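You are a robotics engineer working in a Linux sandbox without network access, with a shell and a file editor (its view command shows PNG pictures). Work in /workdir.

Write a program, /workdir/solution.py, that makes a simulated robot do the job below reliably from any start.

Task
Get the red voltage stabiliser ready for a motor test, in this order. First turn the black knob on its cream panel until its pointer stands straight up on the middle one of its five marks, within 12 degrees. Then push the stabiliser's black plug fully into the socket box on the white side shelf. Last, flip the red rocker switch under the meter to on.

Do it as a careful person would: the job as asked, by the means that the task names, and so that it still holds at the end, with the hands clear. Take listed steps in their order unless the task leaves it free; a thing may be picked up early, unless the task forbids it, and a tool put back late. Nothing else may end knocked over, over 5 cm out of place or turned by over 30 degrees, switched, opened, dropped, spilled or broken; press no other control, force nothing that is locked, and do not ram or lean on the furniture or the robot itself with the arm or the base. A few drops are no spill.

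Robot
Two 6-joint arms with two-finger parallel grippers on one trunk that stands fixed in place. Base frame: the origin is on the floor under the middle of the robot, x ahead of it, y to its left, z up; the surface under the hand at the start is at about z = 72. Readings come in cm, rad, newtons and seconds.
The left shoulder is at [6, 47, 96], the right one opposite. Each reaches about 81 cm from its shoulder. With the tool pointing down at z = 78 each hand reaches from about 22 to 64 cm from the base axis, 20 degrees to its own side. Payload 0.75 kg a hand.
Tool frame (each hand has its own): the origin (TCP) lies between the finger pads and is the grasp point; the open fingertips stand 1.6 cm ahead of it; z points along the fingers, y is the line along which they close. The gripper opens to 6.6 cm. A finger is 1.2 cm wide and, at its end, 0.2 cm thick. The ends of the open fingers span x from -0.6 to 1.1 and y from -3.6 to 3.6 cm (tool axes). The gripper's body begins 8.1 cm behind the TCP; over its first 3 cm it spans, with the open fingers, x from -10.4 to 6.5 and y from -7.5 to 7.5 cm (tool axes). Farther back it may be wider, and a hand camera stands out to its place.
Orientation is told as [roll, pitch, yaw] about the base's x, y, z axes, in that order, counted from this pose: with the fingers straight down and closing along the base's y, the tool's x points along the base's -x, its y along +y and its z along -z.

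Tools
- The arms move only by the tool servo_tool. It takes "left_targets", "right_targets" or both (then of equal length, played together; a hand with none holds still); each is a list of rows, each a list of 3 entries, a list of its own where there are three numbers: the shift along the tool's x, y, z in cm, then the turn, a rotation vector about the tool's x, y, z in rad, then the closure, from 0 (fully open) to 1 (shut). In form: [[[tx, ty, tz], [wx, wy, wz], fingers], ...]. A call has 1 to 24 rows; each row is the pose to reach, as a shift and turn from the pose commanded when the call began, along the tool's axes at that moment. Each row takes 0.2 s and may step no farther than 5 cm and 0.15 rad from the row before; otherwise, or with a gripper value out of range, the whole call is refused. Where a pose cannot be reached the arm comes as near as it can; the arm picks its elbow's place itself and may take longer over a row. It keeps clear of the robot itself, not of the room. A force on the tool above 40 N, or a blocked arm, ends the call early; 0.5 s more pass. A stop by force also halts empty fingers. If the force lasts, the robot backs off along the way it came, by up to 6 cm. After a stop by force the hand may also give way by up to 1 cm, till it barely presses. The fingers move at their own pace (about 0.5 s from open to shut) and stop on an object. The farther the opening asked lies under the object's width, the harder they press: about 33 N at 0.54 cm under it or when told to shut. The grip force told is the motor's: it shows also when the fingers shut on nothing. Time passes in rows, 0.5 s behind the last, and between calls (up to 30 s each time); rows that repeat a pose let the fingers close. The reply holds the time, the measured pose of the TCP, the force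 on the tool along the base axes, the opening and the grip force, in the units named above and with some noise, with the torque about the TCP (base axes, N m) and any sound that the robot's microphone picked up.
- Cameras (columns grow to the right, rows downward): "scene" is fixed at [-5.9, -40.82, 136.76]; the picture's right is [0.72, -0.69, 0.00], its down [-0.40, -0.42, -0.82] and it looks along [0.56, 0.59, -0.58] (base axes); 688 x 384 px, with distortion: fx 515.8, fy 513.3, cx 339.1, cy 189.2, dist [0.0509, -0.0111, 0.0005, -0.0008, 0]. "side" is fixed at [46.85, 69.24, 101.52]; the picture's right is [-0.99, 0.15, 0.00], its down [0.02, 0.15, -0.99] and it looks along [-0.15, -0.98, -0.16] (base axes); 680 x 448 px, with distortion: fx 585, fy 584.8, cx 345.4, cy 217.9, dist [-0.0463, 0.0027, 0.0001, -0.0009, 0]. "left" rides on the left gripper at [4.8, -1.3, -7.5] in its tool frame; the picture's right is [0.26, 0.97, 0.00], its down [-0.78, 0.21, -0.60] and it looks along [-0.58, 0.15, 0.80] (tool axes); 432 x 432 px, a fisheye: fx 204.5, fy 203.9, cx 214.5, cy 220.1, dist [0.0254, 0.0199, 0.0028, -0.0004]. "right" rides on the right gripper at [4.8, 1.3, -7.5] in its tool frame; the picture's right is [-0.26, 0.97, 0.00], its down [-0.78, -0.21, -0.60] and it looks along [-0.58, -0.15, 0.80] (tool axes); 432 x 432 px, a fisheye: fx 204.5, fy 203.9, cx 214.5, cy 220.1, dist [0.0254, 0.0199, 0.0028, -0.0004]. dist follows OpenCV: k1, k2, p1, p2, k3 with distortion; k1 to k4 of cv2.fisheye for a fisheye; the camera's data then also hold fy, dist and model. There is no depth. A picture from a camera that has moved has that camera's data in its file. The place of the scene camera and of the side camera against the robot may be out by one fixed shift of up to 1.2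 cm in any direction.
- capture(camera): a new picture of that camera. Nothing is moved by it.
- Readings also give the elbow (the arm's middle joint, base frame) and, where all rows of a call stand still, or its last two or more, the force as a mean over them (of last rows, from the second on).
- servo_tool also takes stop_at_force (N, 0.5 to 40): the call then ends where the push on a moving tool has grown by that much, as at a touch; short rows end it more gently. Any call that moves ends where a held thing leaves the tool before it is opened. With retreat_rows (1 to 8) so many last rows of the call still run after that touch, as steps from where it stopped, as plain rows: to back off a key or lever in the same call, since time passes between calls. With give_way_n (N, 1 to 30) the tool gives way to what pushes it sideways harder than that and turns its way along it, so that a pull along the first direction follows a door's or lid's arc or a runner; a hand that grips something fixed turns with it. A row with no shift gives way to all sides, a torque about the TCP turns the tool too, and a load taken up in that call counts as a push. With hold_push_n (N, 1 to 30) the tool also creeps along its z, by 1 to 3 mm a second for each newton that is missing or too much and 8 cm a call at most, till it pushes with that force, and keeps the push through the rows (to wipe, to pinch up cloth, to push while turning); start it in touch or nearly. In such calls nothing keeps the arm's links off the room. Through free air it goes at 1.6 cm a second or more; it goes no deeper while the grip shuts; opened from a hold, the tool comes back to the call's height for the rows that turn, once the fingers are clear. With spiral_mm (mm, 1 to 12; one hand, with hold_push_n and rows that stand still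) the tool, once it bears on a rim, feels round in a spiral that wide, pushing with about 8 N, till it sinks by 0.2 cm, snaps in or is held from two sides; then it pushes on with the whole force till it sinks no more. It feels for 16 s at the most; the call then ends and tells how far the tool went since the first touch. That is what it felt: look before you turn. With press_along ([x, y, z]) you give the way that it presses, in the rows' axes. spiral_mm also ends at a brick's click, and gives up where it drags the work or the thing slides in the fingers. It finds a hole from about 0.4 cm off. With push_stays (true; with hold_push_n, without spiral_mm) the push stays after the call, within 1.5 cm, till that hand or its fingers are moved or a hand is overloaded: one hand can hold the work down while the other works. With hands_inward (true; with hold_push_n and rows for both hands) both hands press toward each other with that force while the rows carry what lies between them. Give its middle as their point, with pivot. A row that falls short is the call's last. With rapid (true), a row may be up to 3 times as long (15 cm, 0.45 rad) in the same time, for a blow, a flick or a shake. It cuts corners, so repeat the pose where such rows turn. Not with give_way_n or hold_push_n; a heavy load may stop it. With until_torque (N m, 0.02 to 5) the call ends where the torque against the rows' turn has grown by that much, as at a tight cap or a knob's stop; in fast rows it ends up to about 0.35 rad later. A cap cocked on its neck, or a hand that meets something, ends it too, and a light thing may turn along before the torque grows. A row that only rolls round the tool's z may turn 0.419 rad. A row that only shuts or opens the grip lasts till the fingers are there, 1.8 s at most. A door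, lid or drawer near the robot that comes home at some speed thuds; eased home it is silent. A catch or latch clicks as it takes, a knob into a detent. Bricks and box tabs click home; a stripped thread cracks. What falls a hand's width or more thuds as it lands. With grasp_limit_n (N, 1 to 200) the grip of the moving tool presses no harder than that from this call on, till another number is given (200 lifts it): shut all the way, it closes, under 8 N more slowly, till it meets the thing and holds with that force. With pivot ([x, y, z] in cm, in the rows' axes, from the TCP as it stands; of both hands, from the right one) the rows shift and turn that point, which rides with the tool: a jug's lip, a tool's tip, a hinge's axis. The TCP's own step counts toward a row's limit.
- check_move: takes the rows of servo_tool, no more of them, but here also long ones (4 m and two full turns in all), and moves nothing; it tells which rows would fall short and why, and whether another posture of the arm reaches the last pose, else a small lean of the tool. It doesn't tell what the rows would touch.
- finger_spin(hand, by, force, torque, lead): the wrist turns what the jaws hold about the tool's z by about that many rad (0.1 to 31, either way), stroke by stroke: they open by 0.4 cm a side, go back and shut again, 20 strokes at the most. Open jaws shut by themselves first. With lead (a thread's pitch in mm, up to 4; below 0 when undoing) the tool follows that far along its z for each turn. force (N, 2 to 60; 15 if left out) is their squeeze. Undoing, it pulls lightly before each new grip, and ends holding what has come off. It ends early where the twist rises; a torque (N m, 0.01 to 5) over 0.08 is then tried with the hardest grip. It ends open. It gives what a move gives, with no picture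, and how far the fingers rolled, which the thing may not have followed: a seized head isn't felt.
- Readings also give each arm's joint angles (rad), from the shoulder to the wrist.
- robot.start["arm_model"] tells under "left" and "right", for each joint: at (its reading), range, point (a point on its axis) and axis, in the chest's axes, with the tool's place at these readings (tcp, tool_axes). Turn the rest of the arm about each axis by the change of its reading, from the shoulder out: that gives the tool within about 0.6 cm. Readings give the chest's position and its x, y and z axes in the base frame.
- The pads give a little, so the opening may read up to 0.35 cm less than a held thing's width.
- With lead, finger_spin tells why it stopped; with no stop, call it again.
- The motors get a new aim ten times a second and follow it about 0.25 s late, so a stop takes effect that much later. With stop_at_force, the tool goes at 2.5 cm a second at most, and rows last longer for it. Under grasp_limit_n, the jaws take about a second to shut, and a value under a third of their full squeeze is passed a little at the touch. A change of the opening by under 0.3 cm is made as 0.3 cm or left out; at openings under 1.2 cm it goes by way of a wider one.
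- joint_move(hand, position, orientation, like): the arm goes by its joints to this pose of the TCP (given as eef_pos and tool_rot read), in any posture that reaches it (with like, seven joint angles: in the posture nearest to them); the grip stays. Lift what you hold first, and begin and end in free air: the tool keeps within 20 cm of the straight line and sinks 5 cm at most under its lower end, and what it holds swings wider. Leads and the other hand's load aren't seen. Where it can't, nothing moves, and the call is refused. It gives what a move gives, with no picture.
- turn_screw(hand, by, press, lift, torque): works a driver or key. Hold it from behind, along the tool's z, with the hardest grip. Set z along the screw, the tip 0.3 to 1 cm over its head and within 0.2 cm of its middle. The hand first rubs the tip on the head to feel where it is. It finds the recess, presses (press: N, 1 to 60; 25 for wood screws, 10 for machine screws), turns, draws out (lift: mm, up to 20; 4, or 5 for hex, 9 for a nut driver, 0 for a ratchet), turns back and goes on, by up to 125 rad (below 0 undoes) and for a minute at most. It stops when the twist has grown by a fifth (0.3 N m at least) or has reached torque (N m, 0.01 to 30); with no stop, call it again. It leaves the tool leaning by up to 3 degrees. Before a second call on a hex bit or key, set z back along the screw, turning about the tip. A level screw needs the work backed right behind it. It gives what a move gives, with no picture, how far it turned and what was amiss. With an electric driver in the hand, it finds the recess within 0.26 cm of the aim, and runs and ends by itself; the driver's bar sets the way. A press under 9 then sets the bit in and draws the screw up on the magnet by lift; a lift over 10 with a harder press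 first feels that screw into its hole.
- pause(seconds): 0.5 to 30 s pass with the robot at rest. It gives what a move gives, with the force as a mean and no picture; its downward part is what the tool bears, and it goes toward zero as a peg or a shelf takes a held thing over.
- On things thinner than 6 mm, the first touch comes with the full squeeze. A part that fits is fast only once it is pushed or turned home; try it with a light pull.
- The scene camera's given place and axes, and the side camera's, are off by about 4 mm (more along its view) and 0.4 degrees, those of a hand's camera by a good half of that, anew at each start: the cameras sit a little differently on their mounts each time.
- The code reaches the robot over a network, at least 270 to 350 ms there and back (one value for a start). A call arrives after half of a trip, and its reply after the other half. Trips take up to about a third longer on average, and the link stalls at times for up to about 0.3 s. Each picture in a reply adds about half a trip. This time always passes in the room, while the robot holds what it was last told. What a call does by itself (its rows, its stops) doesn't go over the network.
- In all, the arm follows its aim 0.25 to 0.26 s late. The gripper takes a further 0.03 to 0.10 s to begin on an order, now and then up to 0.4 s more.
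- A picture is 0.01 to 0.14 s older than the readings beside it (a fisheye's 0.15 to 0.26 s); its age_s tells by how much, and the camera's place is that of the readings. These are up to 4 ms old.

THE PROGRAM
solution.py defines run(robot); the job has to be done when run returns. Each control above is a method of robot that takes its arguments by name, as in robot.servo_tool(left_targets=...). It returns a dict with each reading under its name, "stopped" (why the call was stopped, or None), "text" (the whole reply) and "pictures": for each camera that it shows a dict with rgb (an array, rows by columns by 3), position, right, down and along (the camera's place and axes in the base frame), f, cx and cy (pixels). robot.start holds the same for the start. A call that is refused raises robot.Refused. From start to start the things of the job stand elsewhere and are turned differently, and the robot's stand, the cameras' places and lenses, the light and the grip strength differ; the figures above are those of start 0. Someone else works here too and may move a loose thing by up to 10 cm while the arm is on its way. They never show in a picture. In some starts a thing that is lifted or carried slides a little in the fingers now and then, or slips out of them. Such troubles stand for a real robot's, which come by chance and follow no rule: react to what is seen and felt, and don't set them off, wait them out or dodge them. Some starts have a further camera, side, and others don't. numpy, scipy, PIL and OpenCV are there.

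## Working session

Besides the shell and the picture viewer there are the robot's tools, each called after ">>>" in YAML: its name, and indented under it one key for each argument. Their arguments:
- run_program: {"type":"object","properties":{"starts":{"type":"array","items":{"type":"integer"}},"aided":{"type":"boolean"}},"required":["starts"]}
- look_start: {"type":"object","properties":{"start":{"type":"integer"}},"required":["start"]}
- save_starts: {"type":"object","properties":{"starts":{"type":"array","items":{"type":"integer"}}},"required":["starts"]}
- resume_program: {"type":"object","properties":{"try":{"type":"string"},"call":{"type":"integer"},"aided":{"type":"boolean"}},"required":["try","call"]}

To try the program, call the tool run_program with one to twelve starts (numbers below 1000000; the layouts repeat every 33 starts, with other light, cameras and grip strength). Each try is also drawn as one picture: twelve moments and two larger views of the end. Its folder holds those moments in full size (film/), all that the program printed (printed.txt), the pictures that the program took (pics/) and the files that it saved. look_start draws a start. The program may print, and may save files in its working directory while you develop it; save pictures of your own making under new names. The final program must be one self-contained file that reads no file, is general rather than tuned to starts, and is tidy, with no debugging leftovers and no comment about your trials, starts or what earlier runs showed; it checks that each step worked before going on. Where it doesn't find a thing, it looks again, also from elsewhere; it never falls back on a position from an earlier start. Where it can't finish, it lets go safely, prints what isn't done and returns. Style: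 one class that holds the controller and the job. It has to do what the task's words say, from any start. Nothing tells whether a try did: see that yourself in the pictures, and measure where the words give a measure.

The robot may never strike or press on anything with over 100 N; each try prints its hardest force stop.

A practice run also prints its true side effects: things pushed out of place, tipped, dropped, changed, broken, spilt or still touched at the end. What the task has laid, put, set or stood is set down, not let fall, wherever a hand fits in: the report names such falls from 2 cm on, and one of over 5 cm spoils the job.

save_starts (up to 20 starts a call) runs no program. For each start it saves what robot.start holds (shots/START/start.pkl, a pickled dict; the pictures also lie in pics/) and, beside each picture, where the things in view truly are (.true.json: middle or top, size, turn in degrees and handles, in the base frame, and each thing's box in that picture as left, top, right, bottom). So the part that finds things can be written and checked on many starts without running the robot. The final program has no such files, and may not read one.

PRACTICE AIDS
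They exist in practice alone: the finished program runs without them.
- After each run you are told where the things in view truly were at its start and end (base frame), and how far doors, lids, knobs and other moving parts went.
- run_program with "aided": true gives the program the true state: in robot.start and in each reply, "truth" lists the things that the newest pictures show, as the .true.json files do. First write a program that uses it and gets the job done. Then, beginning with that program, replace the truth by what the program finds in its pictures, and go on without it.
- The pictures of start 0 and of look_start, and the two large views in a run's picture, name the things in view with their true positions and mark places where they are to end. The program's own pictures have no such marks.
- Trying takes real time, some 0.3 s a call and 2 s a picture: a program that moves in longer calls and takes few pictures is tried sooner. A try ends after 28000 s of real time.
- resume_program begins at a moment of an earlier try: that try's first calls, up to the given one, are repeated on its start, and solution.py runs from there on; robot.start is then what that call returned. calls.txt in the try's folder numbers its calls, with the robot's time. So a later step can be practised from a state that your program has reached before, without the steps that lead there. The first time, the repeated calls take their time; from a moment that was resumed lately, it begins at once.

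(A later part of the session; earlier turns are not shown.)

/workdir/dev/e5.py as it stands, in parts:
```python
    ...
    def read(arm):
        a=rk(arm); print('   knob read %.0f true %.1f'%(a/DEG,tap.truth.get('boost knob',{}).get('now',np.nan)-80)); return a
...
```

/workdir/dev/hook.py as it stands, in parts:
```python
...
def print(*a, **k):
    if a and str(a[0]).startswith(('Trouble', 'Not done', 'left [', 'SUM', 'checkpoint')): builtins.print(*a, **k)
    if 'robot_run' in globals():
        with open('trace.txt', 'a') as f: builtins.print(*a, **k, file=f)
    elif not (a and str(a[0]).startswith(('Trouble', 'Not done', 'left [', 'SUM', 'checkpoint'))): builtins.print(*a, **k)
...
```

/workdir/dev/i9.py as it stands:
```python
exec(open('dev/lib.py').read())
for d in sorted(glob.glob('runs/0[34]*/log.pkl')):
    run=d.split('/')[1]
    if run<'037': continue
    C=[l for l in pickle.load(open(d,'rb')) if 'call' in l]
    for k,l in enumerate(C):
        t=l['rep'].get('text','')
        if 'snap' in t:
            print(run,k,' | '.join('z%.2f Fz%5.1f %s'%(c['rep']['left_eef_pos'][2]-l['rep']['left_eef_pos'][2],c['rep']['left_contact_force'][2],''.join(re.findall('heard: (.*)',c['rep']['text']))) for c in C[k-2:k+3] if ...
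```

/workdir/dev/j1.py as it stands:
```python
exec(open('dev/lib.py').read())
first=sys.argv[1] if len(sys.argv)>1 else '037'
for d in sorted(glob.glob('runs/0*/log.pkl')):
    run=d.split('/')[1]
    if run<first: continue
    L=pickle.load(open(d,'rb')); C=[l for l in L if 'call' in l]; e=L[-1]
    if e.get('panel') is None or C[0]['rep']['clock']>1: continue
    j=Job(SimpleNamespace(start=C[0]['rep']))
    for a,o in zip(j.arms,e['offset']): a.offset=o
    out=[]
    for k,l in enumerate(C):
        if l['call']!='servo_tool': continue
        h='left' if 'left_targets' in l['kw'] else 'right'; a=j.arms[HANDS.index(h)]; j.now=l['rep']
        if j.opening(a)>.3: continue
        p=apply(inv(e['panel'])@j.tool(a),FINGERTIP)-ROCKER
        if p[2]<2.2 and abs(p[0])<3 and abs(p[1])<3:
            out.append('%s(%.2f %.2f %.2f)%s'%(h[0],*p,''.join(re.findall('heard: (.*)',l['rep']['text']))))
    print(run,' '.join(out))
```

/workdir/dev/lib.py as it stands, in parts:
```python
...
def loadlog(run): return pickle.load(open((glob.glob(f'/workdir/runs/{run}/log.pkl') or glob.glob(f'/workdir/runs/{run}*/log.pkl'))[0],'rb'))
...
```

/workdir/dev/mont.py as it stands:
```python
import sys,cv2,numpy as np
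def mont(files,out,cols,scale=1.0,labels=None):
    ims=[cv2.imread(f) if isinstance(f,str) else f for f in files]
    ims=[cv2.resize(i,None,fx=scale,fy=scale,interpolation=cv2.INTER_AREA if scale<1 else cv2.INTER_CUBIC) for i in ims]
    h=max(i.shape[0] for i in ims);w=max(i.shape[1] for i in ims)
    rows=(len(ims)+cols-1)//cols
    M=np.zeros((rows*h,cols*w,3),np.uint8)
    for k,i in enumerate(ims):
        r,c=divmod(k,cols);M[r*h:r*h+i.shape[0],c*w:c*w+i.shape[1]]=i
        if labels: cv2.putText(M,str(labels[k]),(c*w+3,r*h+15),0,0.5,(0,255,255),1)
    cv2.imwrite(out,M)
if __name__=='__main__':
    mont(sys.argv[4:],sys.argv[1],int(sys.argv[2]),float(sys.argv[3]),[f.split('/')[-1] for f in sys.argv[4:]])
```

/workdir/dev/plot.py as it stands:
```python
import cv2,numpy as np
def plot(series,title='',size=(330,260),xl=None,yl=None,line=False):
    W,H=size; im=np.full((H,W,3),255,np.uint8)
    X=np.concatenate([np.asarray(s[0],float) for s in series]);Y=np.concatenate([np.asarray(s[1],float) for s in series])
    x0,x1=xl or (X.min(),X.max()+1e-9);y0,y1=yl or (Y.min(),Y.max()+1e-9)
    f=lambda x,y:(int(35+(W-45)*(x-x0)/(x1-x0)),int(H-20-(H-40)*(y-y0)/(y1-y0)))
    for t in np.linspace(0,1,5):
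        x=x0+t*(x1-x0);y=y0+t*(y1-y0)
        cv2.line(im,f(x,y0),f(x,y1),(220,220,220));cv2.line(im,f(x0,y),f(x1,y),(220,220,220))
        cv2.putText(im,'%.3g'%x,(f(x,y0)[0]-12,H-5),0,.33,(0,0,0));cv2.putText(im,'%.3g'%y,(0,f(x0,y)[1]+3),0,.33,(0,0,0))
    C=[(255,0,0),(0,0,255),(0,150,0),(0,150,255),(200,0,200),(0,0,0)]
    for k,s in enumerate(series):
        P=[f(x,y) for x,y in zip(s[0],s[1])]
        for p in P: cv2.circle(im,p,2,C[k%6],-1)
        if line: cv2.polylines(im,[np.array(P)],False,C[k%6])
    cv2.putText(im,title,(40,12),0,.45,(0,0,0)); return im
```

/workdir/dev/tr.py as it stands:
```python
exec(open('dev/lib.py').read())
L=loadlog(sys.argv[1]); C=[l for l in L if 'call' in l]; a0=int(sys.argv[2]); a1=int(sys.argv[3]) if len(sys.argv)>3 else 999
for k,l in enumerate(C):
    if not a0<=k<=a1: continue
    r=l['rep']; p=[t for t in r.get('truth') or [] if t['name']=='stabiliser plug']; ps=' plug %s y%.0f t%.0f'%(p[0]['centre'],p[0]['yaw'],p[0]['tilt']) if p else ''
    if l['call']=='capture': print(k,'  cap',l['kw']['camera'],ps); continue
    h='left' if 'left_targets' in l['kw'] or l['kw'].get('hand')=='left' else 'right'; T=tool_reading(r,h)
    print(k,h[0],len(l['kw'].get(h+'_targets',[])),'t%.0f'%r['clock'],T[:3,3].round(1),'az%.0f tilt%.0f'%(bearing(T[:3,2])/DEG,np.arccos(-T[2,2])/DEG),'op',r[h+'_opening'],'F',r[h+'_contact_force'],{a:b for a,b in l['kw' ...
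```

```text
truly, at the end (base frame, cm): boost knob middle [40.5, -16.1, 79.6], turned to 80.0 degrees (shut 0.0, open 160.0); stabiliser plug middle [53.1, 10.6, 73.9], turned -135.0 degrees; socket middle [53.7, 9.9, 72.5], turned 45.0 degrees; stabiliser switch middle [48.4, -7.6, 75.8], turned to 12.0 degrees (shut -12.0, open 12.0); insulation film square middle [23.8, -39.1, 72.0], its own corners [[24.0, -40.8, 72.0], [25.5, -39.0, 72.0], [23.7, -37.5, 72.0], [22.2, -39.2, 72.0]], 100% lying open; insulation film square middle [21.7, -35.9, 72.0], its own corners [[23.1, -36.8, 72.0], [22.7, -34.5, 72.0], [20.3, -34.9, 72.0], [20.7, -37.2, 72.0]], 100% lying open; insulation film square middle [21.3, -41.7, 72.0], its own corners [[20.9, -43.3, 72.0], [22.9, -42.1, 72.0], [21.6, -40.0, 72.0], [19.7, -41.2, 72.0]], 100% lying open; insulation film square middle [19.2, -38.4, 72.0], its own corners [[20.2, -39.7, 72.0], [20.5, -37.4, 72.0], [18.1, -37.1, 72.0], [17.8, -39.4, 72.0]], 100% lying open; bearing cup middle [38.4, -34.5, 72.8], turned 45.0 degrees; insulation film square middle [18.7, -44.2, 72.0], its own corners [[17.9, -45.7, 72.0], [20.2, -45.1, 72.0], [19.5, -42.7, 72.0], [17.3, -43.3, 72.0]], 100% lying open; insulation film square middle [16.6, -40.9, 72.0], its own corners [[17.2, -42.5, 72.0], [18.2, -40.4, 72.0], [16.0, -39.4, 72.0], [15.0, -41.5, 72.0]], 100% lying open; ball bearing middle [14.1, -45.7, 72.5], turned 45.0 degrees; small motor rotor middle [41.4, -47.9, 74.0], turned 107.0 degrees; wooden tool handle middle [44.7, -32.6, 73.3], turned 146.0 degrees; purple slot pick middle [40.9, -26.6, 73.0], turned 140.0 degrees; ball bearing middle [12.0, -49.5, 72.5], turned 45.0 degrees
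truly, parts that move: boost knob turns from 0 (shut) to 160 (open) degrees: 0 at the start, 0 to 81.5 on the way, 80 at the end; stabiliser switch turns from -12 (shut) to 12 (open) degrees: -12 at the start, -12 to 12 on the way, 12 at the end; lighter button slides from 0 (shut) to 4 (open) mm: -0 at the start, -0 to -0 on the way, -0 at the end; voltmeter needle turns from 0 (shut) to 90 (open) degrees: -0 at the start, -0 to 64.6 on the way, 64.6 at the end
SUM no side
SUM {'turn_knob': 2, 'find_plug': 1, 'confirm_plug': 1, 'restand_plug': 0, 'take_plug': 1, 'push_plug': 1, 'press_rocker': 1}

start 360: the program ran to its end; ended at 248 s after 102 calls; force stops 0; side effects: none; picture: runs/048_start360/film.png
truly, at the start (base frame, cm): boost knob middle [40.5, -16.1, 79.6], turned to 0.0 degrees (shut 0.0, open 160.0); stabiliser plug middle [41.4, -3.6, 74.0], turned -138.0 degrees; socket middle [53.7, 9.9, 72.5], turned 45.0 degrees; stabiliser switch middle [48.4, -7.6, 75.6], turned to -12.0 degrees (shut -12.0, open 12.0); voltage stabiliser middle [55.1, -22.8, 80.6], turned 50.0 degrees; purple slot pick middle [40.9, -26.6, 73.0], turned 140.0 degrees; bearing cup middle [38.4, -34.5, 72.8], turned 45.0 degrees; wooden tool handle middle [44.7, -32.6, 73.3], turned 146.0 degrees; insulation film square middle [21.7, -35.9, 72.0], its own corners [[23.1, -36.8, 72.0], [22.7, -34.5, 72.0], [20.3, -34.9, 72.0], [20.7, -37.2, 72.0]], 100% lying open; insulation film square middle [23.8, -39.1, 72.0], its own corners [[24.0, -40.8, 72.0], [25.5, -39.0, 72.0], [23.7, -37.5, 72.0], [22.2, -39.2, 72.0]], 100% lying open; stabiliser cord middle [53.7, 0.7, 71.8]; capacitor with a cream lead middle [52.2, -37.6, 73.5], turned 146.0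 degrees; insulation film square middle [19.2, -38.4, 72.0], its own corners [[20.2, -39.7, 72.0], [20.5, -37.4, 72.0], [18.1, -37.1, 72.0], [17.8, -39.4, 72.0]], 100% lying open; insulation film square middle [21.3, -41.7, 72.0], its own corners [[20.9, -43.3, 72.0], [22.9, -42.1, 72.0], [21.6, -40.0, 72.0], [19.7, -41.2, 72.0]], 100% lying open; small motor rotor middle [41.4, -47.9, 74.0], turned 107.0 degrees; insulation film square middle [16.6, -40.9, 72.0], its own corners [[17.2, -42.5, 72.0], [18.2, -40.4, 72.0], [16.0, -39.4, 72.0], [15.0, -41.5, 72.0]], 100% lying open
truly, at the end (base frame, cm): boost knob middle [40.5, -16.1, 79.6], turned to 80.0 degrees (shut 0.0, open 160.0); stabiliser plug middle [53.1, 10.6, 73.9], turned -135.0 degrees; socket middle [53.7, 9.9, 72.5], turned 45.0 degrees; stabiliser switch middle [48.4, -7.6, 75.8], turned to 12.0 degrees (shut -12.0, open 12.0); insulation film square middle [23.8, -39.1, 72.0], its own corners [[24.0, -40.8, 72.0], [25.5, -39.0, 72.0], [23.7, -37.5, 72.0], [22.2, -39.2, 72.0]], 100% lying open; insulation film square middle [21.7, -35.9, 72.0], its own corners [[23.1, -36.8, 72.0], [22.7, -34.5, 72.0], [20.3, -34.9, 72.0], [20.7, -37.2, 72.0]], 100% lying open; insulation film square middle [21.3, -41.7, 72.0], its own corners [[20.9, -43.3, 72.0], [22.9, -42.1, 72.0], [21.6, -40.0, 72.0], [19.7, -41.2, 72.0]], 100% lying open; insulation film square middle [19.2, -38.4, 72.0], its own corners [[20.2, -39.7, 72.0], [20.5, -37.4, 72.0], [18.1, -37.1, 72.0], [17.8, -39.4, 72.0]], 100% lying open; bearing cup middle [38.4, -34.5, 72.8], turned 45.0 degrees; insulation film square middle [18.7, -44.2, 72.0], its own corners [[17.9, -45.7, 72.0], [20.2, -45.1, 72.0], [19.5, -42.7, 72.0], [17.3,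 -43.3, 72.0]], 100% lying open; insulation film square middle [16.6, -40.9, 72.0], its own corners [[17.2, -42.5, 72.0], [18.2, -40.4, 72.0], [16.0, -39.4, 72.0], [15.0, -41.5, 72.0]], 100% lying open; ball bearing middle [14.1, -45.7, 72.5], turned 45.0 degrees; small motor rotor middle [41.4, -47.9, 74.0], turned 107.0 degrees; wooden tool handle middle [44.7, -32.6, 73.3], turned 146.0 degrees; purple slot pick middle [40.9, -26.6, 73.0], turned 140.0 degrees; gas lighter middle [50.2, -42.7, 72.6], turned 7.0 degrees
truly, parts that move: boost knob turns from 0 (shut) to 160 (open) degrees: 0 at the start, 0 to 82.5 on the way, 80 at the end; stabiliser switch turns from -12 (shut) to 12 (open) degrees: -12 at the start, -12 to 12 on the way, 12 at the end; voltmeter needle turns from 0 (shut) to 90 (open) degrees: -0 at the start, -0 to 64.6 on the way, 64.6 at the end
SUM no side
SUM {'turn_knob': 2, 'find_plug': 1, 'confirm_plug': 1, 'restand_plug': 0, 'take_plug': 1, 'push_plug': 1, 'press_rocker': 1}

start 361: the program ran to its end; ended at 240 s after 100 calls; force stops 0; side effects: none; picture: runs/048_start361/film.png
truly, at the start (base frame, cm): boost knob middle [40.5, -16.1, 79.6], turned to 0.0 degrees (shut 0.0, open 160.0); stabiliser plug middle [32.8, 2.3, 74.0], turned 65.0 degrees; socket middle [53.7, 9.9, 72.5], turned 45.0 degrees; stabiliser switch middle [48.4, -7.6, 75.6], turned to -12.0 degrees (shut -12.0, open 12.0); voltage stabiliser middle [55.1, -22.8, 80.6], turned 50.0 degrees; purple slot pick middle [40.9, -26.6, 73.0], turned 140.0 degrees; bearing cup middle [38.4, -34.5, 72.8], turned 45.0 degrees; wooden tool handle middle [44.7, -32.6, 73.3], turned 146.0 degrees; stabiliser cord middle [50.6,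 6.1, 72.3]; insulation film square middle [21.7, -35.9, 72.0], its own corners [[23.1, -36.8, 72.0], [22.7, -34.5, 72.0], [20.3, -34.9, 72.0], [20.7, -37.2, 72.0]], 100% lying open; insulation film square middle [23.8, -39.1, 72.0], its own corners [[24.0, -40.8, 72.0], [25.5, -39.0, 72.0], [23.7, -37.5, 72.0], [22.2, -39.2, 72.0]], 100% lying open; capacitor with a cream lead middle [52.2, -37.6, 73.5], turned 146.0 degrees; insulation film square middle [19.2, -38.4, 72.0], its own corners [[20.2, -39.7, 72.0], [20.5, -37.4, 72.0], [18.1, -37.1, 72.0], [17.8, -39.4, 72.0]], 100% lying open; gas lighter middle [50.2, -42.7, 72.6], turned 7.0 degrees; insulation film square middle [21.3, -41.7, 72.0], its own corners [[20.9, -43.3, 72.0], [22.9, -42.1, 72.0], [21.6, -40.0, 72.0], [19.7, -41.2, 72.0]], 100% lying open; green wire offcut middle [46.4, -46.2, 72.1], turned 45.0 degrees
truly, at the end (base frame, cm): boost knob middle [40.5, -16.1, 79.6], turned to 80.0 degrees (shut 0.0, open 160.0); stabiliser plug middle [54.4, 9.2, 73.9], turned 45.0 degrees; socket middle [53.7, 9.9, 72.5], turned 45.0 degrees; stabiliser switch middle [48.3, -7.6, 75.8], turned to 12.0 degrees (shut -12.0, open 12.0); insulation film square middle [23.8, -39.1, 72.0], its own corners [[24.0, -40.8, 72.0], [25.5, -39.0, 72.0], [23.7, -37.5, 72.0], [22.2, -39.2, 72.0]], 100% lying open; insulation film square middle [21.7, -35.9, 72.0], its own corners [[23.1, -36.8, 72.0], [22.7, -34.5, 72.0], [20.3, -34.9, 72.0], [20.7, -37.2, 72.0]], 100% lying open; insulation film square middle [21.3, -41.7, 72.0], its own corners [[20.9, -43.3, 72.0], [22.9, -42.1, 72.0], [21.6, -40.0, 72.0], [19.7, -41.2, 72.0]], 100% lying open; insulation film square middle [19.2, -38.4, 72.0], its own corners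 [[20.2, -39.7, 72.0], [20.5, -37.4, 72.0], [18.1, -37.1, 72.0], [17.8, -39.4, 72.0]], 100% lying open; insulation film square middle [18.7, -44.2, 72.0], its own corners [[17.9, -45.7, 72.0], [20.2, -45.1, 72.0], [19.5, -42.7, 72.0], [17.3, -43.3, 72.0]], 100% lying open; insulation film square middle [16.6, -40.9, 72.0], its own corners [[17.2, -42.5, 72.0], [18.2, -40.4, 72.0], [16.0, -39.4, 72.0], [15.0, -41.5, 72.0]], 100% lying open; bearing cup middle [38.4, -34.5, 72.8], turned 45.0 degrees; ball bearing middle [14.1, -45.7, 72.5], turned 45.0 degrees; small motor rotor middle [41.4, -47.9, 74.0], turned 107.0 degrees; ball bearing middle [12.0, -49.5, 72.5], turned 45.0 degrees; wooden tool handle middle [44.7, -32.6, 73.3], turned 146.0 degrees; purple slot pick middle [40.9, -26.6, 73.0], turned 140.0 degrees
truly, parts that move: boost knob turns from 0 (shut) to 160 (open) degrees: 0 at the start, 0 to 81 on the way, 80 at the end; stabiliser switch turns from -12 (shut) to 12 (open) degrees: -12 at the start, -12 to 12 on the way, 12 at the end; voltmeter needle turns from 0 (shut) to 90 (open) degrees: -0 at the start, -0 to 64.6 on the way, 64.6 at the end
SUM {'turn_knob': 2, 'find_plug': 1, 'confirm_plug': 1, 'restand_plug': 0, 'take_plug': 1, 'push_plug': 1, 'press_rocker': 1}

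start 362: the program ran to its end; ended at 238 s after 101 calls; force stops 0; side effects: none; picture: runs/048_start362/film.png
truly, at the start (base frame, cm): boost knob middle [44.1, -12.6, 79.6], turned to 0.0 degrees (shut 0.0, open 160.0); stabiliser plug middle [32.6, -0.9, 74.0], turned 94.0 degrees; socket middle [57.3, 13.4, 72.5], turned 45.0 degrees; stabiliser switch middle [51.9, -4.0, 75.6], turned to -12.0 degrees (shut -12.0, open 12.0); purple slot pick middle [44.4, -23.1, 73.0], turned 140.0 degrees; voltage stabiliser middle [58.6, -19.3, 80.6], turned 50.0 degrees; bearing cup middle [41.9, -30.9, 72.8], turned 45.0 degrees; wooden tool handle middle [48.3, -29.1, 73.3], turned 146.0 degrees; insulation film square middle [25.2, -32.3, 72.0], its own corners [[26.6, -33.2, 72.0], [26.2, -31.0, 72.0], [23.9, -31.4, 72.0], [24.3, -33.7, 72.0]], 100% lying open; stabiliser cord middle [51.7, 7.8, 73.0]; steel pin middle [45.1, -37.0, 72.1], turned 45.0 degrees; insulation film square middle [27.4, -35.6, 72.0], its own corners [[27.5, -37.2, 72.0], [29.0, -35.5, 72.0], [27.2, -33.9, 72.0], [25.7, -35.7, 72.0]], 100% lying open; insulation film square middle [22.7, -34.9, 72.0], its own corners [[23.7, -36.2, 72.0], [24.0, -33.9, 72.0], [21.6, -33.6, 72.0], [21.4, -35.9, 72.0]], 100% lying open; insulation film square middle [24.8, -38.1, 72.0], its own corners [[24.5, -39.7, 72.0], [26.4, -38.5, 72.0], [25.2, -36.5, 72.0], [23.2, -37.7, 72.0]], 100% lying open; capacitor with a cream lead middle [55.7, -34.0, 73.5], turned 146.0 degrees; insulation film square middle [20.1, -37.4, 72.0], its own corners [[20.8, -38.9, 72.0], [21.7, -36.8, 72.0], [19.5, -35.9, 72.0], [18.6, -38.0, 72.0]], 100% lying open
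truly, at the end (base frame, cm): boost knob middle [44.1, -12.6, 79.6], turned to 80.0 degrees (shut 0.0, open 160.0); stabiliser plug middle [57.9, 12.7, 73.9], turned 44.0 degrees; socket middle [57.3, 13.4, 72.5], turned 45.0 degrees; stabiliser switch middle [51.9, -4.0, 75.8], turned to 12.0 degrees (shut -12.0, open 12.0); insulation film square middle [24.8, -38.1, 72.0], its own corners [[24.5, -39.7, 72.0], [26.4, -38.5, 72.0], [25.2, -36.5, 72.0], [23.2, -37.7, 72.0]], 100% lying open; insulation film square middle [27.4, -35.6, 72.0], its own corners [[27.5, -37.2, 72.0], [29.0, -35.5, 72.0], [27.2, -33.9, 72.0], [25.7, -35.7, 72.0]], 100% lying open; insulation film square middle [22.3, -40.7, 72.0], its own corners [[21.5, -42.1, 72.0], [23.7, -41.5, 72.0], [23.1, -39.2, 72.0], [20.8, -39.8, 72.0]], 100% lying open; insulation film square middle [22.7, -34.9, 72.0], its own corners [[23.7, -36.2, 72.0], [24.0, -33.9, 72.0], [21.6, -33.6, 72.0], [21.4, -35.9, 72.0]], 100% lying open; insulation film square middle [25.2, -32.3, 72.0], its own corners [[26.6, -33.2, 72.0], [26.2, -31.0, 72.0], [23.9, -31.4, 72.0], [24.3, -33.7, 72.0]], 100% lying open; insulation film square middle [20.1, -37.4, 72.0], its own corners [[20.8, -38.9, 72.0], [21.7, -36.8, 72.0], [19.5, -35.9, 72.0], [18.6, -38.0, 72.0]], 100% lying open; ball bearing middle [17.7, -42.1, 72.5], turned 45.0 degrees; ball bearing middle [15.5, -46.0, 72.5], turned 45.0 degrees; bearing cup middle [41.9, -30.9, 72.8], turned 45.0 degrees; small motor rotor middle [44.9, -44.3, 74.0], turned 107.0 degrees; steel pin middle [45.1, -37.0, 72.1], turned 45.0 degrees; wooden tool handle middle [48.3, -29.1, 73.3], turned 146.0 degrees
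truly, parts that move: boost knob turns from 0 (shut) to 160 (open) degrees: 0 at the start, 0 to 80 on the way, 80 at the end; stabiliser switch turns from -12 (shut) to 12 (open) degrees: -12 at the start, -12 to 12 on the way, 12 at the end; voltmeter needle turns from 0 (shut) to 90 (open) degrees: -0 at the start, -0 to 64.6 on the way, 64.6 at the end; lighter button slides from 0 (shut) to 4 (open) mm: -0 at the start, -0 to -0 on the way, -0 at the end
SUM {'turn_knob': 2, 'find_plug': 1, 'confirm_plug': 1, 'restand_plug': 0, 'take_plug': 1, 'push_plug': 1, 'press_rocker': 1}
```

```bash
cd /workdir && for r in 352 354; do grep -v "fit#" runs/048_start$r/trace.txt | cut -c1-200; done; python dev/tr.py 048_start352 6 40 | cut -c1-150; python dev/j1.py 048; python dev/i9.py | grep 048
```

```text
> survey call 0
> set_knob call 2
> turn_knob left 0.73 call 7
   [call 17 servo_tool stopped: stopped in row 5 (left hand): the force on the tool passed its limit at 40 N (the readings are from after the stop); the commanded pose is now the measured one]
> turn_knob left 0.7 call 21
   [call 27 servo_tool stopped: stopped in row 14 (left hand): the force on the tool passed its limit at 40 N (the readings are from after the stop); the commanded pose is now the measured one]
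> turn_knob left 0.7 call 31
> plug_in call 44
> find_plug left call 50
> confirm_plug left call 52
> take_plug left call 56
> push_plug left call 72
> switch_on call 84
> press_rocker left call 89
offsets [-0.   0.3 -0.4  3.6 -1.8 -1.2] [-0. -0.  0.  0. -0. -0.]
SUM {'turn_knob': 3, 'find_plug': 1, 'confirm_plug': 1, 'restand_plug': 0, 'take_plug': 1, 'push_plug': 1, 'press_rocker': 1}
> survey call 0
> set_knob call 2
> turn_knob right 0.72 call 7
> turn_knob right 0.7 call 18
> plug_in call 29
> find_plug left call 39
> confirm_plug left call 41
> take_plug left call 45
> push_plug left call 61
   [call 72 servo_tool stopped: stopped in row 3 (left hand): the force on the tool passed its limit at 40 N (the readings are from after the stop); the commanded pose is now the measured one]
> switch_on call 77
> press_rocker right call 82
offsets [ 0.3 -0.1  0.3 -1.1 -1.4  2.8] [ 0.8  0.1  0.2 -2.6 -0.8 -3.8]
SUM {'turn_knob': 2, 'find_plug': 1, 'confirm_plug': 1, 'restand_plug': 0, 'take_plug': 1, 'push_plug': 1, 'press_rocker': 1}
6   cap left 
7   cap left 
8 l 4 t27 [41.2 -6.  82.5] az-50 tilt47 op 6.6 F [-0.8, -4.0, 4.1]   
9 l 0 t29 [40.7 -8.3 81.9] az-59 tilt58 op 6.6 F [2.4, -5.0, 5.4] {'hand': 'left', 'position': [40.89102532583536, -8.279217100921995, 82.372311855392
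10 l 4 t31 [42.8 -7.  80.5] az-53 tilt63 op 6.6 F [1.8, -4.2, 5.3]   
11   cap left 
12 l 6 t35 [44.5 -8.9 80.1] az-53 tilt64 op 6.6 F [-12.3, 15.2, 6.6]   
13 l 5 t37 [ 45.3 -10.   79.7] az-53 tilt64 op 6.6 F [-11.9, 16.7, 7.2]   
14 l 3 t38 [ 45.3 -10.1  79.8] az-53 tilt64 op 6.6 F [-4.6, 8.4, 0.4]   
15 l 3 t40 [ 45.4 -10.3  80.1] az-53 tilt64 op 6.6 F [-9.4, 12.7, 2.5]   
16 l 4 t42 [ 45.5 -10.3  80.2] az-53 tilt64 op 3.66 F [-9.8, 13.6, 4.2]   
17 l 18 t43 [ 45.  -10.4  80. ] az-51 tilt63 op 2.95 F [-7.0, 7.1, 4.3]   stopped in row 5 (left hand): the force on the tool passed its limit a
18 l 3 t45 [ 45.  -10.3  80. ] az-51 tilt63 op 2.94 F [-3.2, 2.8, -3.0]   
19 l 4 t47 [ 45.  -10.4  80. ] az-52 tilt63 op 6.6 F [0.5, -0.7, -5.0]   
20 l 8 t49 [42.9 -7.5 82.4] az-51 tilt63 op 6.6 F [11.4, -16.3, -9.6]   
21   cap left 
22 l 3 t53 [43.3 -7.4 82.9] az-52 tilt65 op 6.6 F [2.3, -4.6, 4.9]   
23   cap left 
24 l 7 t58 [44.6 -9.2 81.2] az-52 tilt65 op 6.6 F [-12.1, 15.8, 6.6]   
25 l 5 t60 [ 45.5 -10.2  80. ] az-52 tilt64 op 6.6 F [-10.9, 14.0, 6.8]   
26 l 4 t61 [ 45.4 -10.3  80. ] az-53 tilt64 op 3.67 F [-15.8, 17.0, 8.6]   
27 l 18 t65 [ 44.6 -11.2  81.3] az-39 tilt61 op 2.75 F [-4.3, 0.3, 2.0]  ['heard: click, click'] stopped in row 14 (left hand): the force on the tool 
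28 l 3 t66 [ 44.7 -11.1  81.3] az-40 tilt61 op 2.75 F [-1.8, -3.4, -0.5]   
29 l 4 t68 [ 44.6 -11.1  81.3] az-40 tilt61 op 6.6 F [0.6, -2.0, -3.7]   
30 l 8 t71 [42.  -8.8 83.2] az-40 tilt61 op 6.6 F [10.0, -17.7, -11.9]   
31   cap left 
32 l 12 t77 [43.2 -7.2 81.4] az-53 tilt64 op 6.6 F [-10.4, 15.3, 6.4]   
33   cap left 
34 l 6 t81 [44.2 -9.2 80.7] az-53 tilt64 op 6.6 F [-10.9, 15.7, 7.1]   
35 l 5 t83 [ 45.2 -10.3  79.9] az-53 tilt64 op 6.6 F [-13.2, 17.3, 7.2]   
36 l 4 t85 [ 45.1 -10.4  79.7] az-54 tilt64 op 2.93 F [-10.4, 10.3, 7.9]   
37 l 18 t89 [ 44.3 -11.   79.7] az-35 tilt60 op 2.92 F [-7.0, 16.4, 6.9]  ['heard: click'] 
38 l 3 t91 [ 44.3 -11.   79.7] az-35 tilt60 op 2.92 F [7.3, -14.9, -6.3]   
39 l 4 t92 [ 44.1 -11.   79.4] az-35 tilt59 op 6.6 F [5.6, -14.4, -6.9]   
40 l 8 t95 [41.4 -8.9 81.4] az-35 tilt60 op 6.6 F [9.1, -18.4, -11.5]   
048_start351 r(0.06 0.64 1.49) r(-0.15 0.65 0.94) r(-0.10 0.48 0.90) r(-0.13 0.94 0.62)click r(0.18 0.64 2.03)
048_start352 l(-0.04 0.75 1.52) l(0.01 0.86 0.75)click l(-0.10 1.03 1.94)
048_start353 l(-0.25 0.46 1.81) l(0.09 0.68 1.08) l(-0.06 0.28 0.98) l(-0.17 0.51 0.76)click
048_start354 r(-0.13 0.94 1.66) r(0.20 0.36 0.91) r(0.07 0.71 0.66)click r(0.06 1.01 1.93)
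048_start355 r(0.24 0.48 1.43) r(-0.15 0.89 0.63)click r(0.09 0.64 1.78)
048_start356 l(-0.34 0.24 1.84) l(-0.19 0.89 1.07) l(-0.16 0.35 1.00) l(-0.90 0.50 0.70)click
048_start357 r(-0.03 1.01 1.46) r(0.18 0.26 0.72) r(0.10 0.48 0.75) r(-0.18 1.16 0.45)click r(0.12 1.07 1.81)
048_start358 l(-0.10 -0.19 2.06) l(-0.09 0.63 1.36) l(-0.26 -0.31 1.20) l(-0.42 -0.02 0.93) l(-0.45 0.06 0.86)click
048_start359 l(-0.08 0.43 1.87) l(-0.03 0.72 1.11) l(-0.06 0.33 0.98) l(-0.49 0.51 0.76)click
048_start360 l(-0.11 0.49 1.69) l(-0.09 0.57 1.07) l(-0.04 0.28 0.99) l(-0.37 0.44 0.80)click
048_start361 l(-0.16 0.31 1.88) l(-0.09 0.50 1.07) l(-0.04 0.08 0.98) l(-0.20 0.23 0.83)click
048_start362 l(0.18 0.53 1.70) l(-0.04 0.44 1.02) l(0.04 0.04 0.95) l(0.06 0.38 0.77)click l(0.17 0.61 2.09)
048_start351 70 z0.09 Fz  9.6  | z0.09 Fz 11.3  | z0.00 Fz 11.2 snap | z-0.03 Fz 12.2  | z0.00 Fz  0.4 
048_start352 78 z0.14 Fz 10.6  | z0.10 Fz 10.7  | z0.00 Fz 11.6 snap | z-0.01 Fz 10.3  | z-0.11 Fz  5.6 
048_start353 70 z0.03 Fz 17.1  | z0.02 Fz 19.7  | z0.00 Fz 18.4 snap | z-0.03 Fz  7.5  | z-0.20 Fz  5.2 
048_start354 71 z0.16 Fz  9.9  | z0.12 Fz 15.2  | z0.00 Fz 17.8 snap | z-0.01 Fz  3.1  | z-0.01 Fz  0.9 
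048_start355 70 z0.06 Fz  8.9  | z0.05 Fz 12.1  | z0.00 Fz 10.5 snap | z-0.02 Fz  5.6  | z-0.05 Fz  0.7 
048_start356 68 z0.10 Fz 13.4  | z0.06 Fz 14.3  | z0.00 Fz 14.5 snap | z-0.01 Fz 10.1  | z-0.01 Fz  0.2 
048_start357 67 z0.12 Fz 10.5  | z0.07 Fz 11.3  | z0.00 Fz 11.4 snap | z-0.02 Fz  5.5  | z0.01 Fz  4.1 
048_start358 65 z0.06 Fz 10.9  | z0.04 Fz 15.4  | z0.00 Fz 12.0 snap | z0.01 Fz  6.7  | z0.02 Fz  4.5 
048_start359 63 z0.08 Fz 11.0  | z0.07 Fz 11.8  | z0.00 Fz 10.8 snap | z0.02 Fz  8.7  | z0.02 Fz -0.1 
048_start360 71 z0.04 Fz 12.6  | z0.02 Fz 15.1  | z0.00 Fz 15.2 snap | z0.01 Fz  2.7  | z-0.01 Fz  2.6 
048_start361 69 z-0.09 Fz  7.1  | z-0.07 Fz  7.4  | z0.00 Fz  1.1 snap | z-0.01 Fz 10.0  | z-0.03 Fz  5.2 
048_start362 75 z0.03 Fz 14.2  | z0.02 Fz 14.4  | z0.00 Fz 14.0 snap | z0.00 Fz  5.9  | z-0.02 Fz  0.4 
```

```bash
cd /workdir && python dev/tr.py 048_start354 60 76 | cut -c1-130; python - <<'E'
exec(open('dev/lib.py').read())
for run in sorted(glob.glob('runs/048*')):
    C=[l for l in loadlog(run[5:]) if 'call' in l]
    k=[k for k,l in enumerate(C) if 'snap' in l['rep'].get('text','')][0]
    print(run,*[ '%s |%.0f|'%(np.round(C[i]['rep'].get('left_mean force',[0,0,0])),np.linalg.norm(C[i]['rep']['left_contact_force'])) for i in (k-1,k,k+1,k+2)])
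E
python dev/tr.py 048_start361 60 73 | cut -c1-130
```

```text
60 l 3 t159 [57.1  6.  77.6] az-46 tilt37 op 3.28 F [2.9, -2.2, -1.5]   
61   cap left 
62 l 3 t163 [57.2  5.9 77.3] az-46 tilt38 op 3.28 F [3.4, -2.5, 4.3]   
63 l 3 t164 [56.9  6.  76.7] az-47 tilt37 op 3.28 F [-6.7, 3.9, 3.5]   
64 l 3 t166 [56.8  6.  76.7] az-47 tilt37 op 3.28 F [-12.1, 6.3, -0.4]   
65 l 3 t167 [56.9  6.  76.8] az-47 tilt37 op 3.28 F [-4.8, 3.4, 0.4]   
66 l 4 t169 [57.   5.8 75.8] az-46 tilt38 op 3.28 F [-6.9, 5.5, 5.4]   
67 l 3 t170 [57.1  5.9 75.8] az-46 tilt38 op 3.28 F [9.6, -7.7, -6.5]   
68 l 3 t172 [57.   5.8 75.6] az-46 tilt38 op 3.28 F [-13.8, 9.2, 8.9]   
69 l 3 t173 [57.   5.8 75.5] az-46 tilt38 op 3.28 F [-5.9, 3.3, 9.9]   
70 l 3 t174 [57.1  5.9 75.5] az-46 tilt38 op 3.28 F [-6.2, 4.6, 15.2]   
71 l 3 t176 [57.1  6.  75.4] az-46 tilt37 op 3.28 F [-5.5, 4.1, 17.8]  ['heard: snap'] 
72 l 3 t177 [57.1  6.  75.3] az-47 tilt37 op 3.28 F [-10.1, 6.7, 3.1]   stopped in row 3 (left hand): the force on the tool passed
73 l 4 t180 [57.1  6.  75.3] az-47 tilt37 op 4.6 F [-7.8, 6.1, 0.9]   
74 l 8 t183 [55.5  7.9 78.2] az-47 tilt37 op 4.6 F [16.6, -12.0, -7.9]   
75 l 4 t185 [55.5  7.9 78.2] az-47 tilt37 op 6.59 F [-3.9, 2.5, 0.1]   
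76   cap left 
runs/048_start351 [ 9. -8. 11.] |17| [ 2. -3. 12.] |11| [-21.  12.  11.] |30| [ 3. -3.  0.] |7|
runs/048_start352 [-0.  1. 11.] |11| [ 0. -1. 11.] |12| [-7.  4.  9.] |13| [-5.  3.  6.] |8|
runs/048_start353 [14. -8. 19.] |25| [16. -8. 18.] |25| [-7.  6.  7.] |12| [-6.  6.  5.] |10|
runs/048_start354 [-8.  5. 14.] |17| [-7.  6. 17.] |19| [-27.  19.  15.] |13| [-8.  6.  1.] |10|
runs/048_start355 [ 0. -1. 12.] |12| [ 5. -5. 11.] |13| [-2.  2.  6.] |6| [-5.  4.  0.] |4|
runs/048_start356 [-0.  2. 15.] |16| [ 1. -0. 15.] |15| [-13.   8.  10.] |21| [ 0. -1.  0.] |1|
runs/048_start357 [ 6. -4. 12.] |14| [ 17. -13.  11.] |24| [-10.   9.   5.] |20| [-6.  5.  4.] |7|
runs/048_start358 [ 2. -2. 14.] |16| [-1. -0. 12.] |12| [-3.  0.  6.] |7| [-3.  1.  5.] |7|
runs/048_start359 [ 1. -1. 12.] |12| [ 5. -2. 12.] |12| [-5.  5.  8.] |11| [-1.  0. -0.] |1|
runs/048_start360 [ 8. -5. 15.] |18| [ 3. -3. 15.] |16| [-5.  3.  3.] |7| [-6.  5.  3.] |8|
runs/048_start361 [-16.   7.   7.] |19| [ 2. -4.  0.] |5| [-0.  1. 10.] |10| [ 3. -1.  5.] |6|
runs/048_start362 [ 6. -6. 15.] |17| [ 8. -5. 15.] |16| [ 2. -1.  4.] |7| [-1.  1. -1.] |1|
60 l 3 t154 [54.5 10.4 77.5] az-43 tilt38 op 3.29 F [-9.9, 4.9, -1.6]   
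61 l 3 t156 [54.2 10.6 77.2] az-44 tilt38 op 3.29 F [1.4, -3.2, -2.7]   
62 l 3 t157 [54.3 10.4 76.8] az-43 tilt38 op 3.29 F [-12.5, 6.7, 9.6]   
63 l 3 t159 [54.1 10.4 76.2] az-44 tilt37 op 3.27 F [-4.0, 0.8, 6.4]   
64 l 3 t160 [54.2 10.4 76.4] az-44 tilt38 op 3.29 F [5.9, -5.8, -9.0]   
65 l 3 t162 [54.2 10.6 76.5] az-43 tilt38 op 3.27 F [16.2, -10.0, -10.8]   
66 l 3 t163 [54.1 10.4 76.6] az-44 tilt38 op 3.27 F [-7.6, 5.6, 0.3]   
67 l 3 t164 [54.2 10.2 76.3] az-44 tilt38 op 3.27 F [-12.2, 6.9, 7.1]   
68 l 3 t166 [54.3 10.3 76.3] az-44 tilt38 op 3.27 F [-16.3, 7.5, 7.4]   
69 l 3 t168 [54.4 10.4 76.4] az-44 tilt38 op 3.27 F [3.3, -3.7, 1.1]  ['heard: snap'] 
70 l 3 t169 [54.4 10.4 76.4] az-44 tilt38 op 3.27 F [0.7, -0.4, 10.0]   
71 l 4 t171 [54.5 10.4 76.3] az-44 tilt38 op 4.56 F [3.0, -0.3, 5.2]   
72 l 8 t173 [52.7 12.2 79.4] az-44 tilt38 op 4.59 F [13.9, -10.0, -10.8]   
73 l 4 t175 [52.6 12.2 79.4] az-45 tilt38 op 6.59 F [14.7, -10.0, -10.2]   
```

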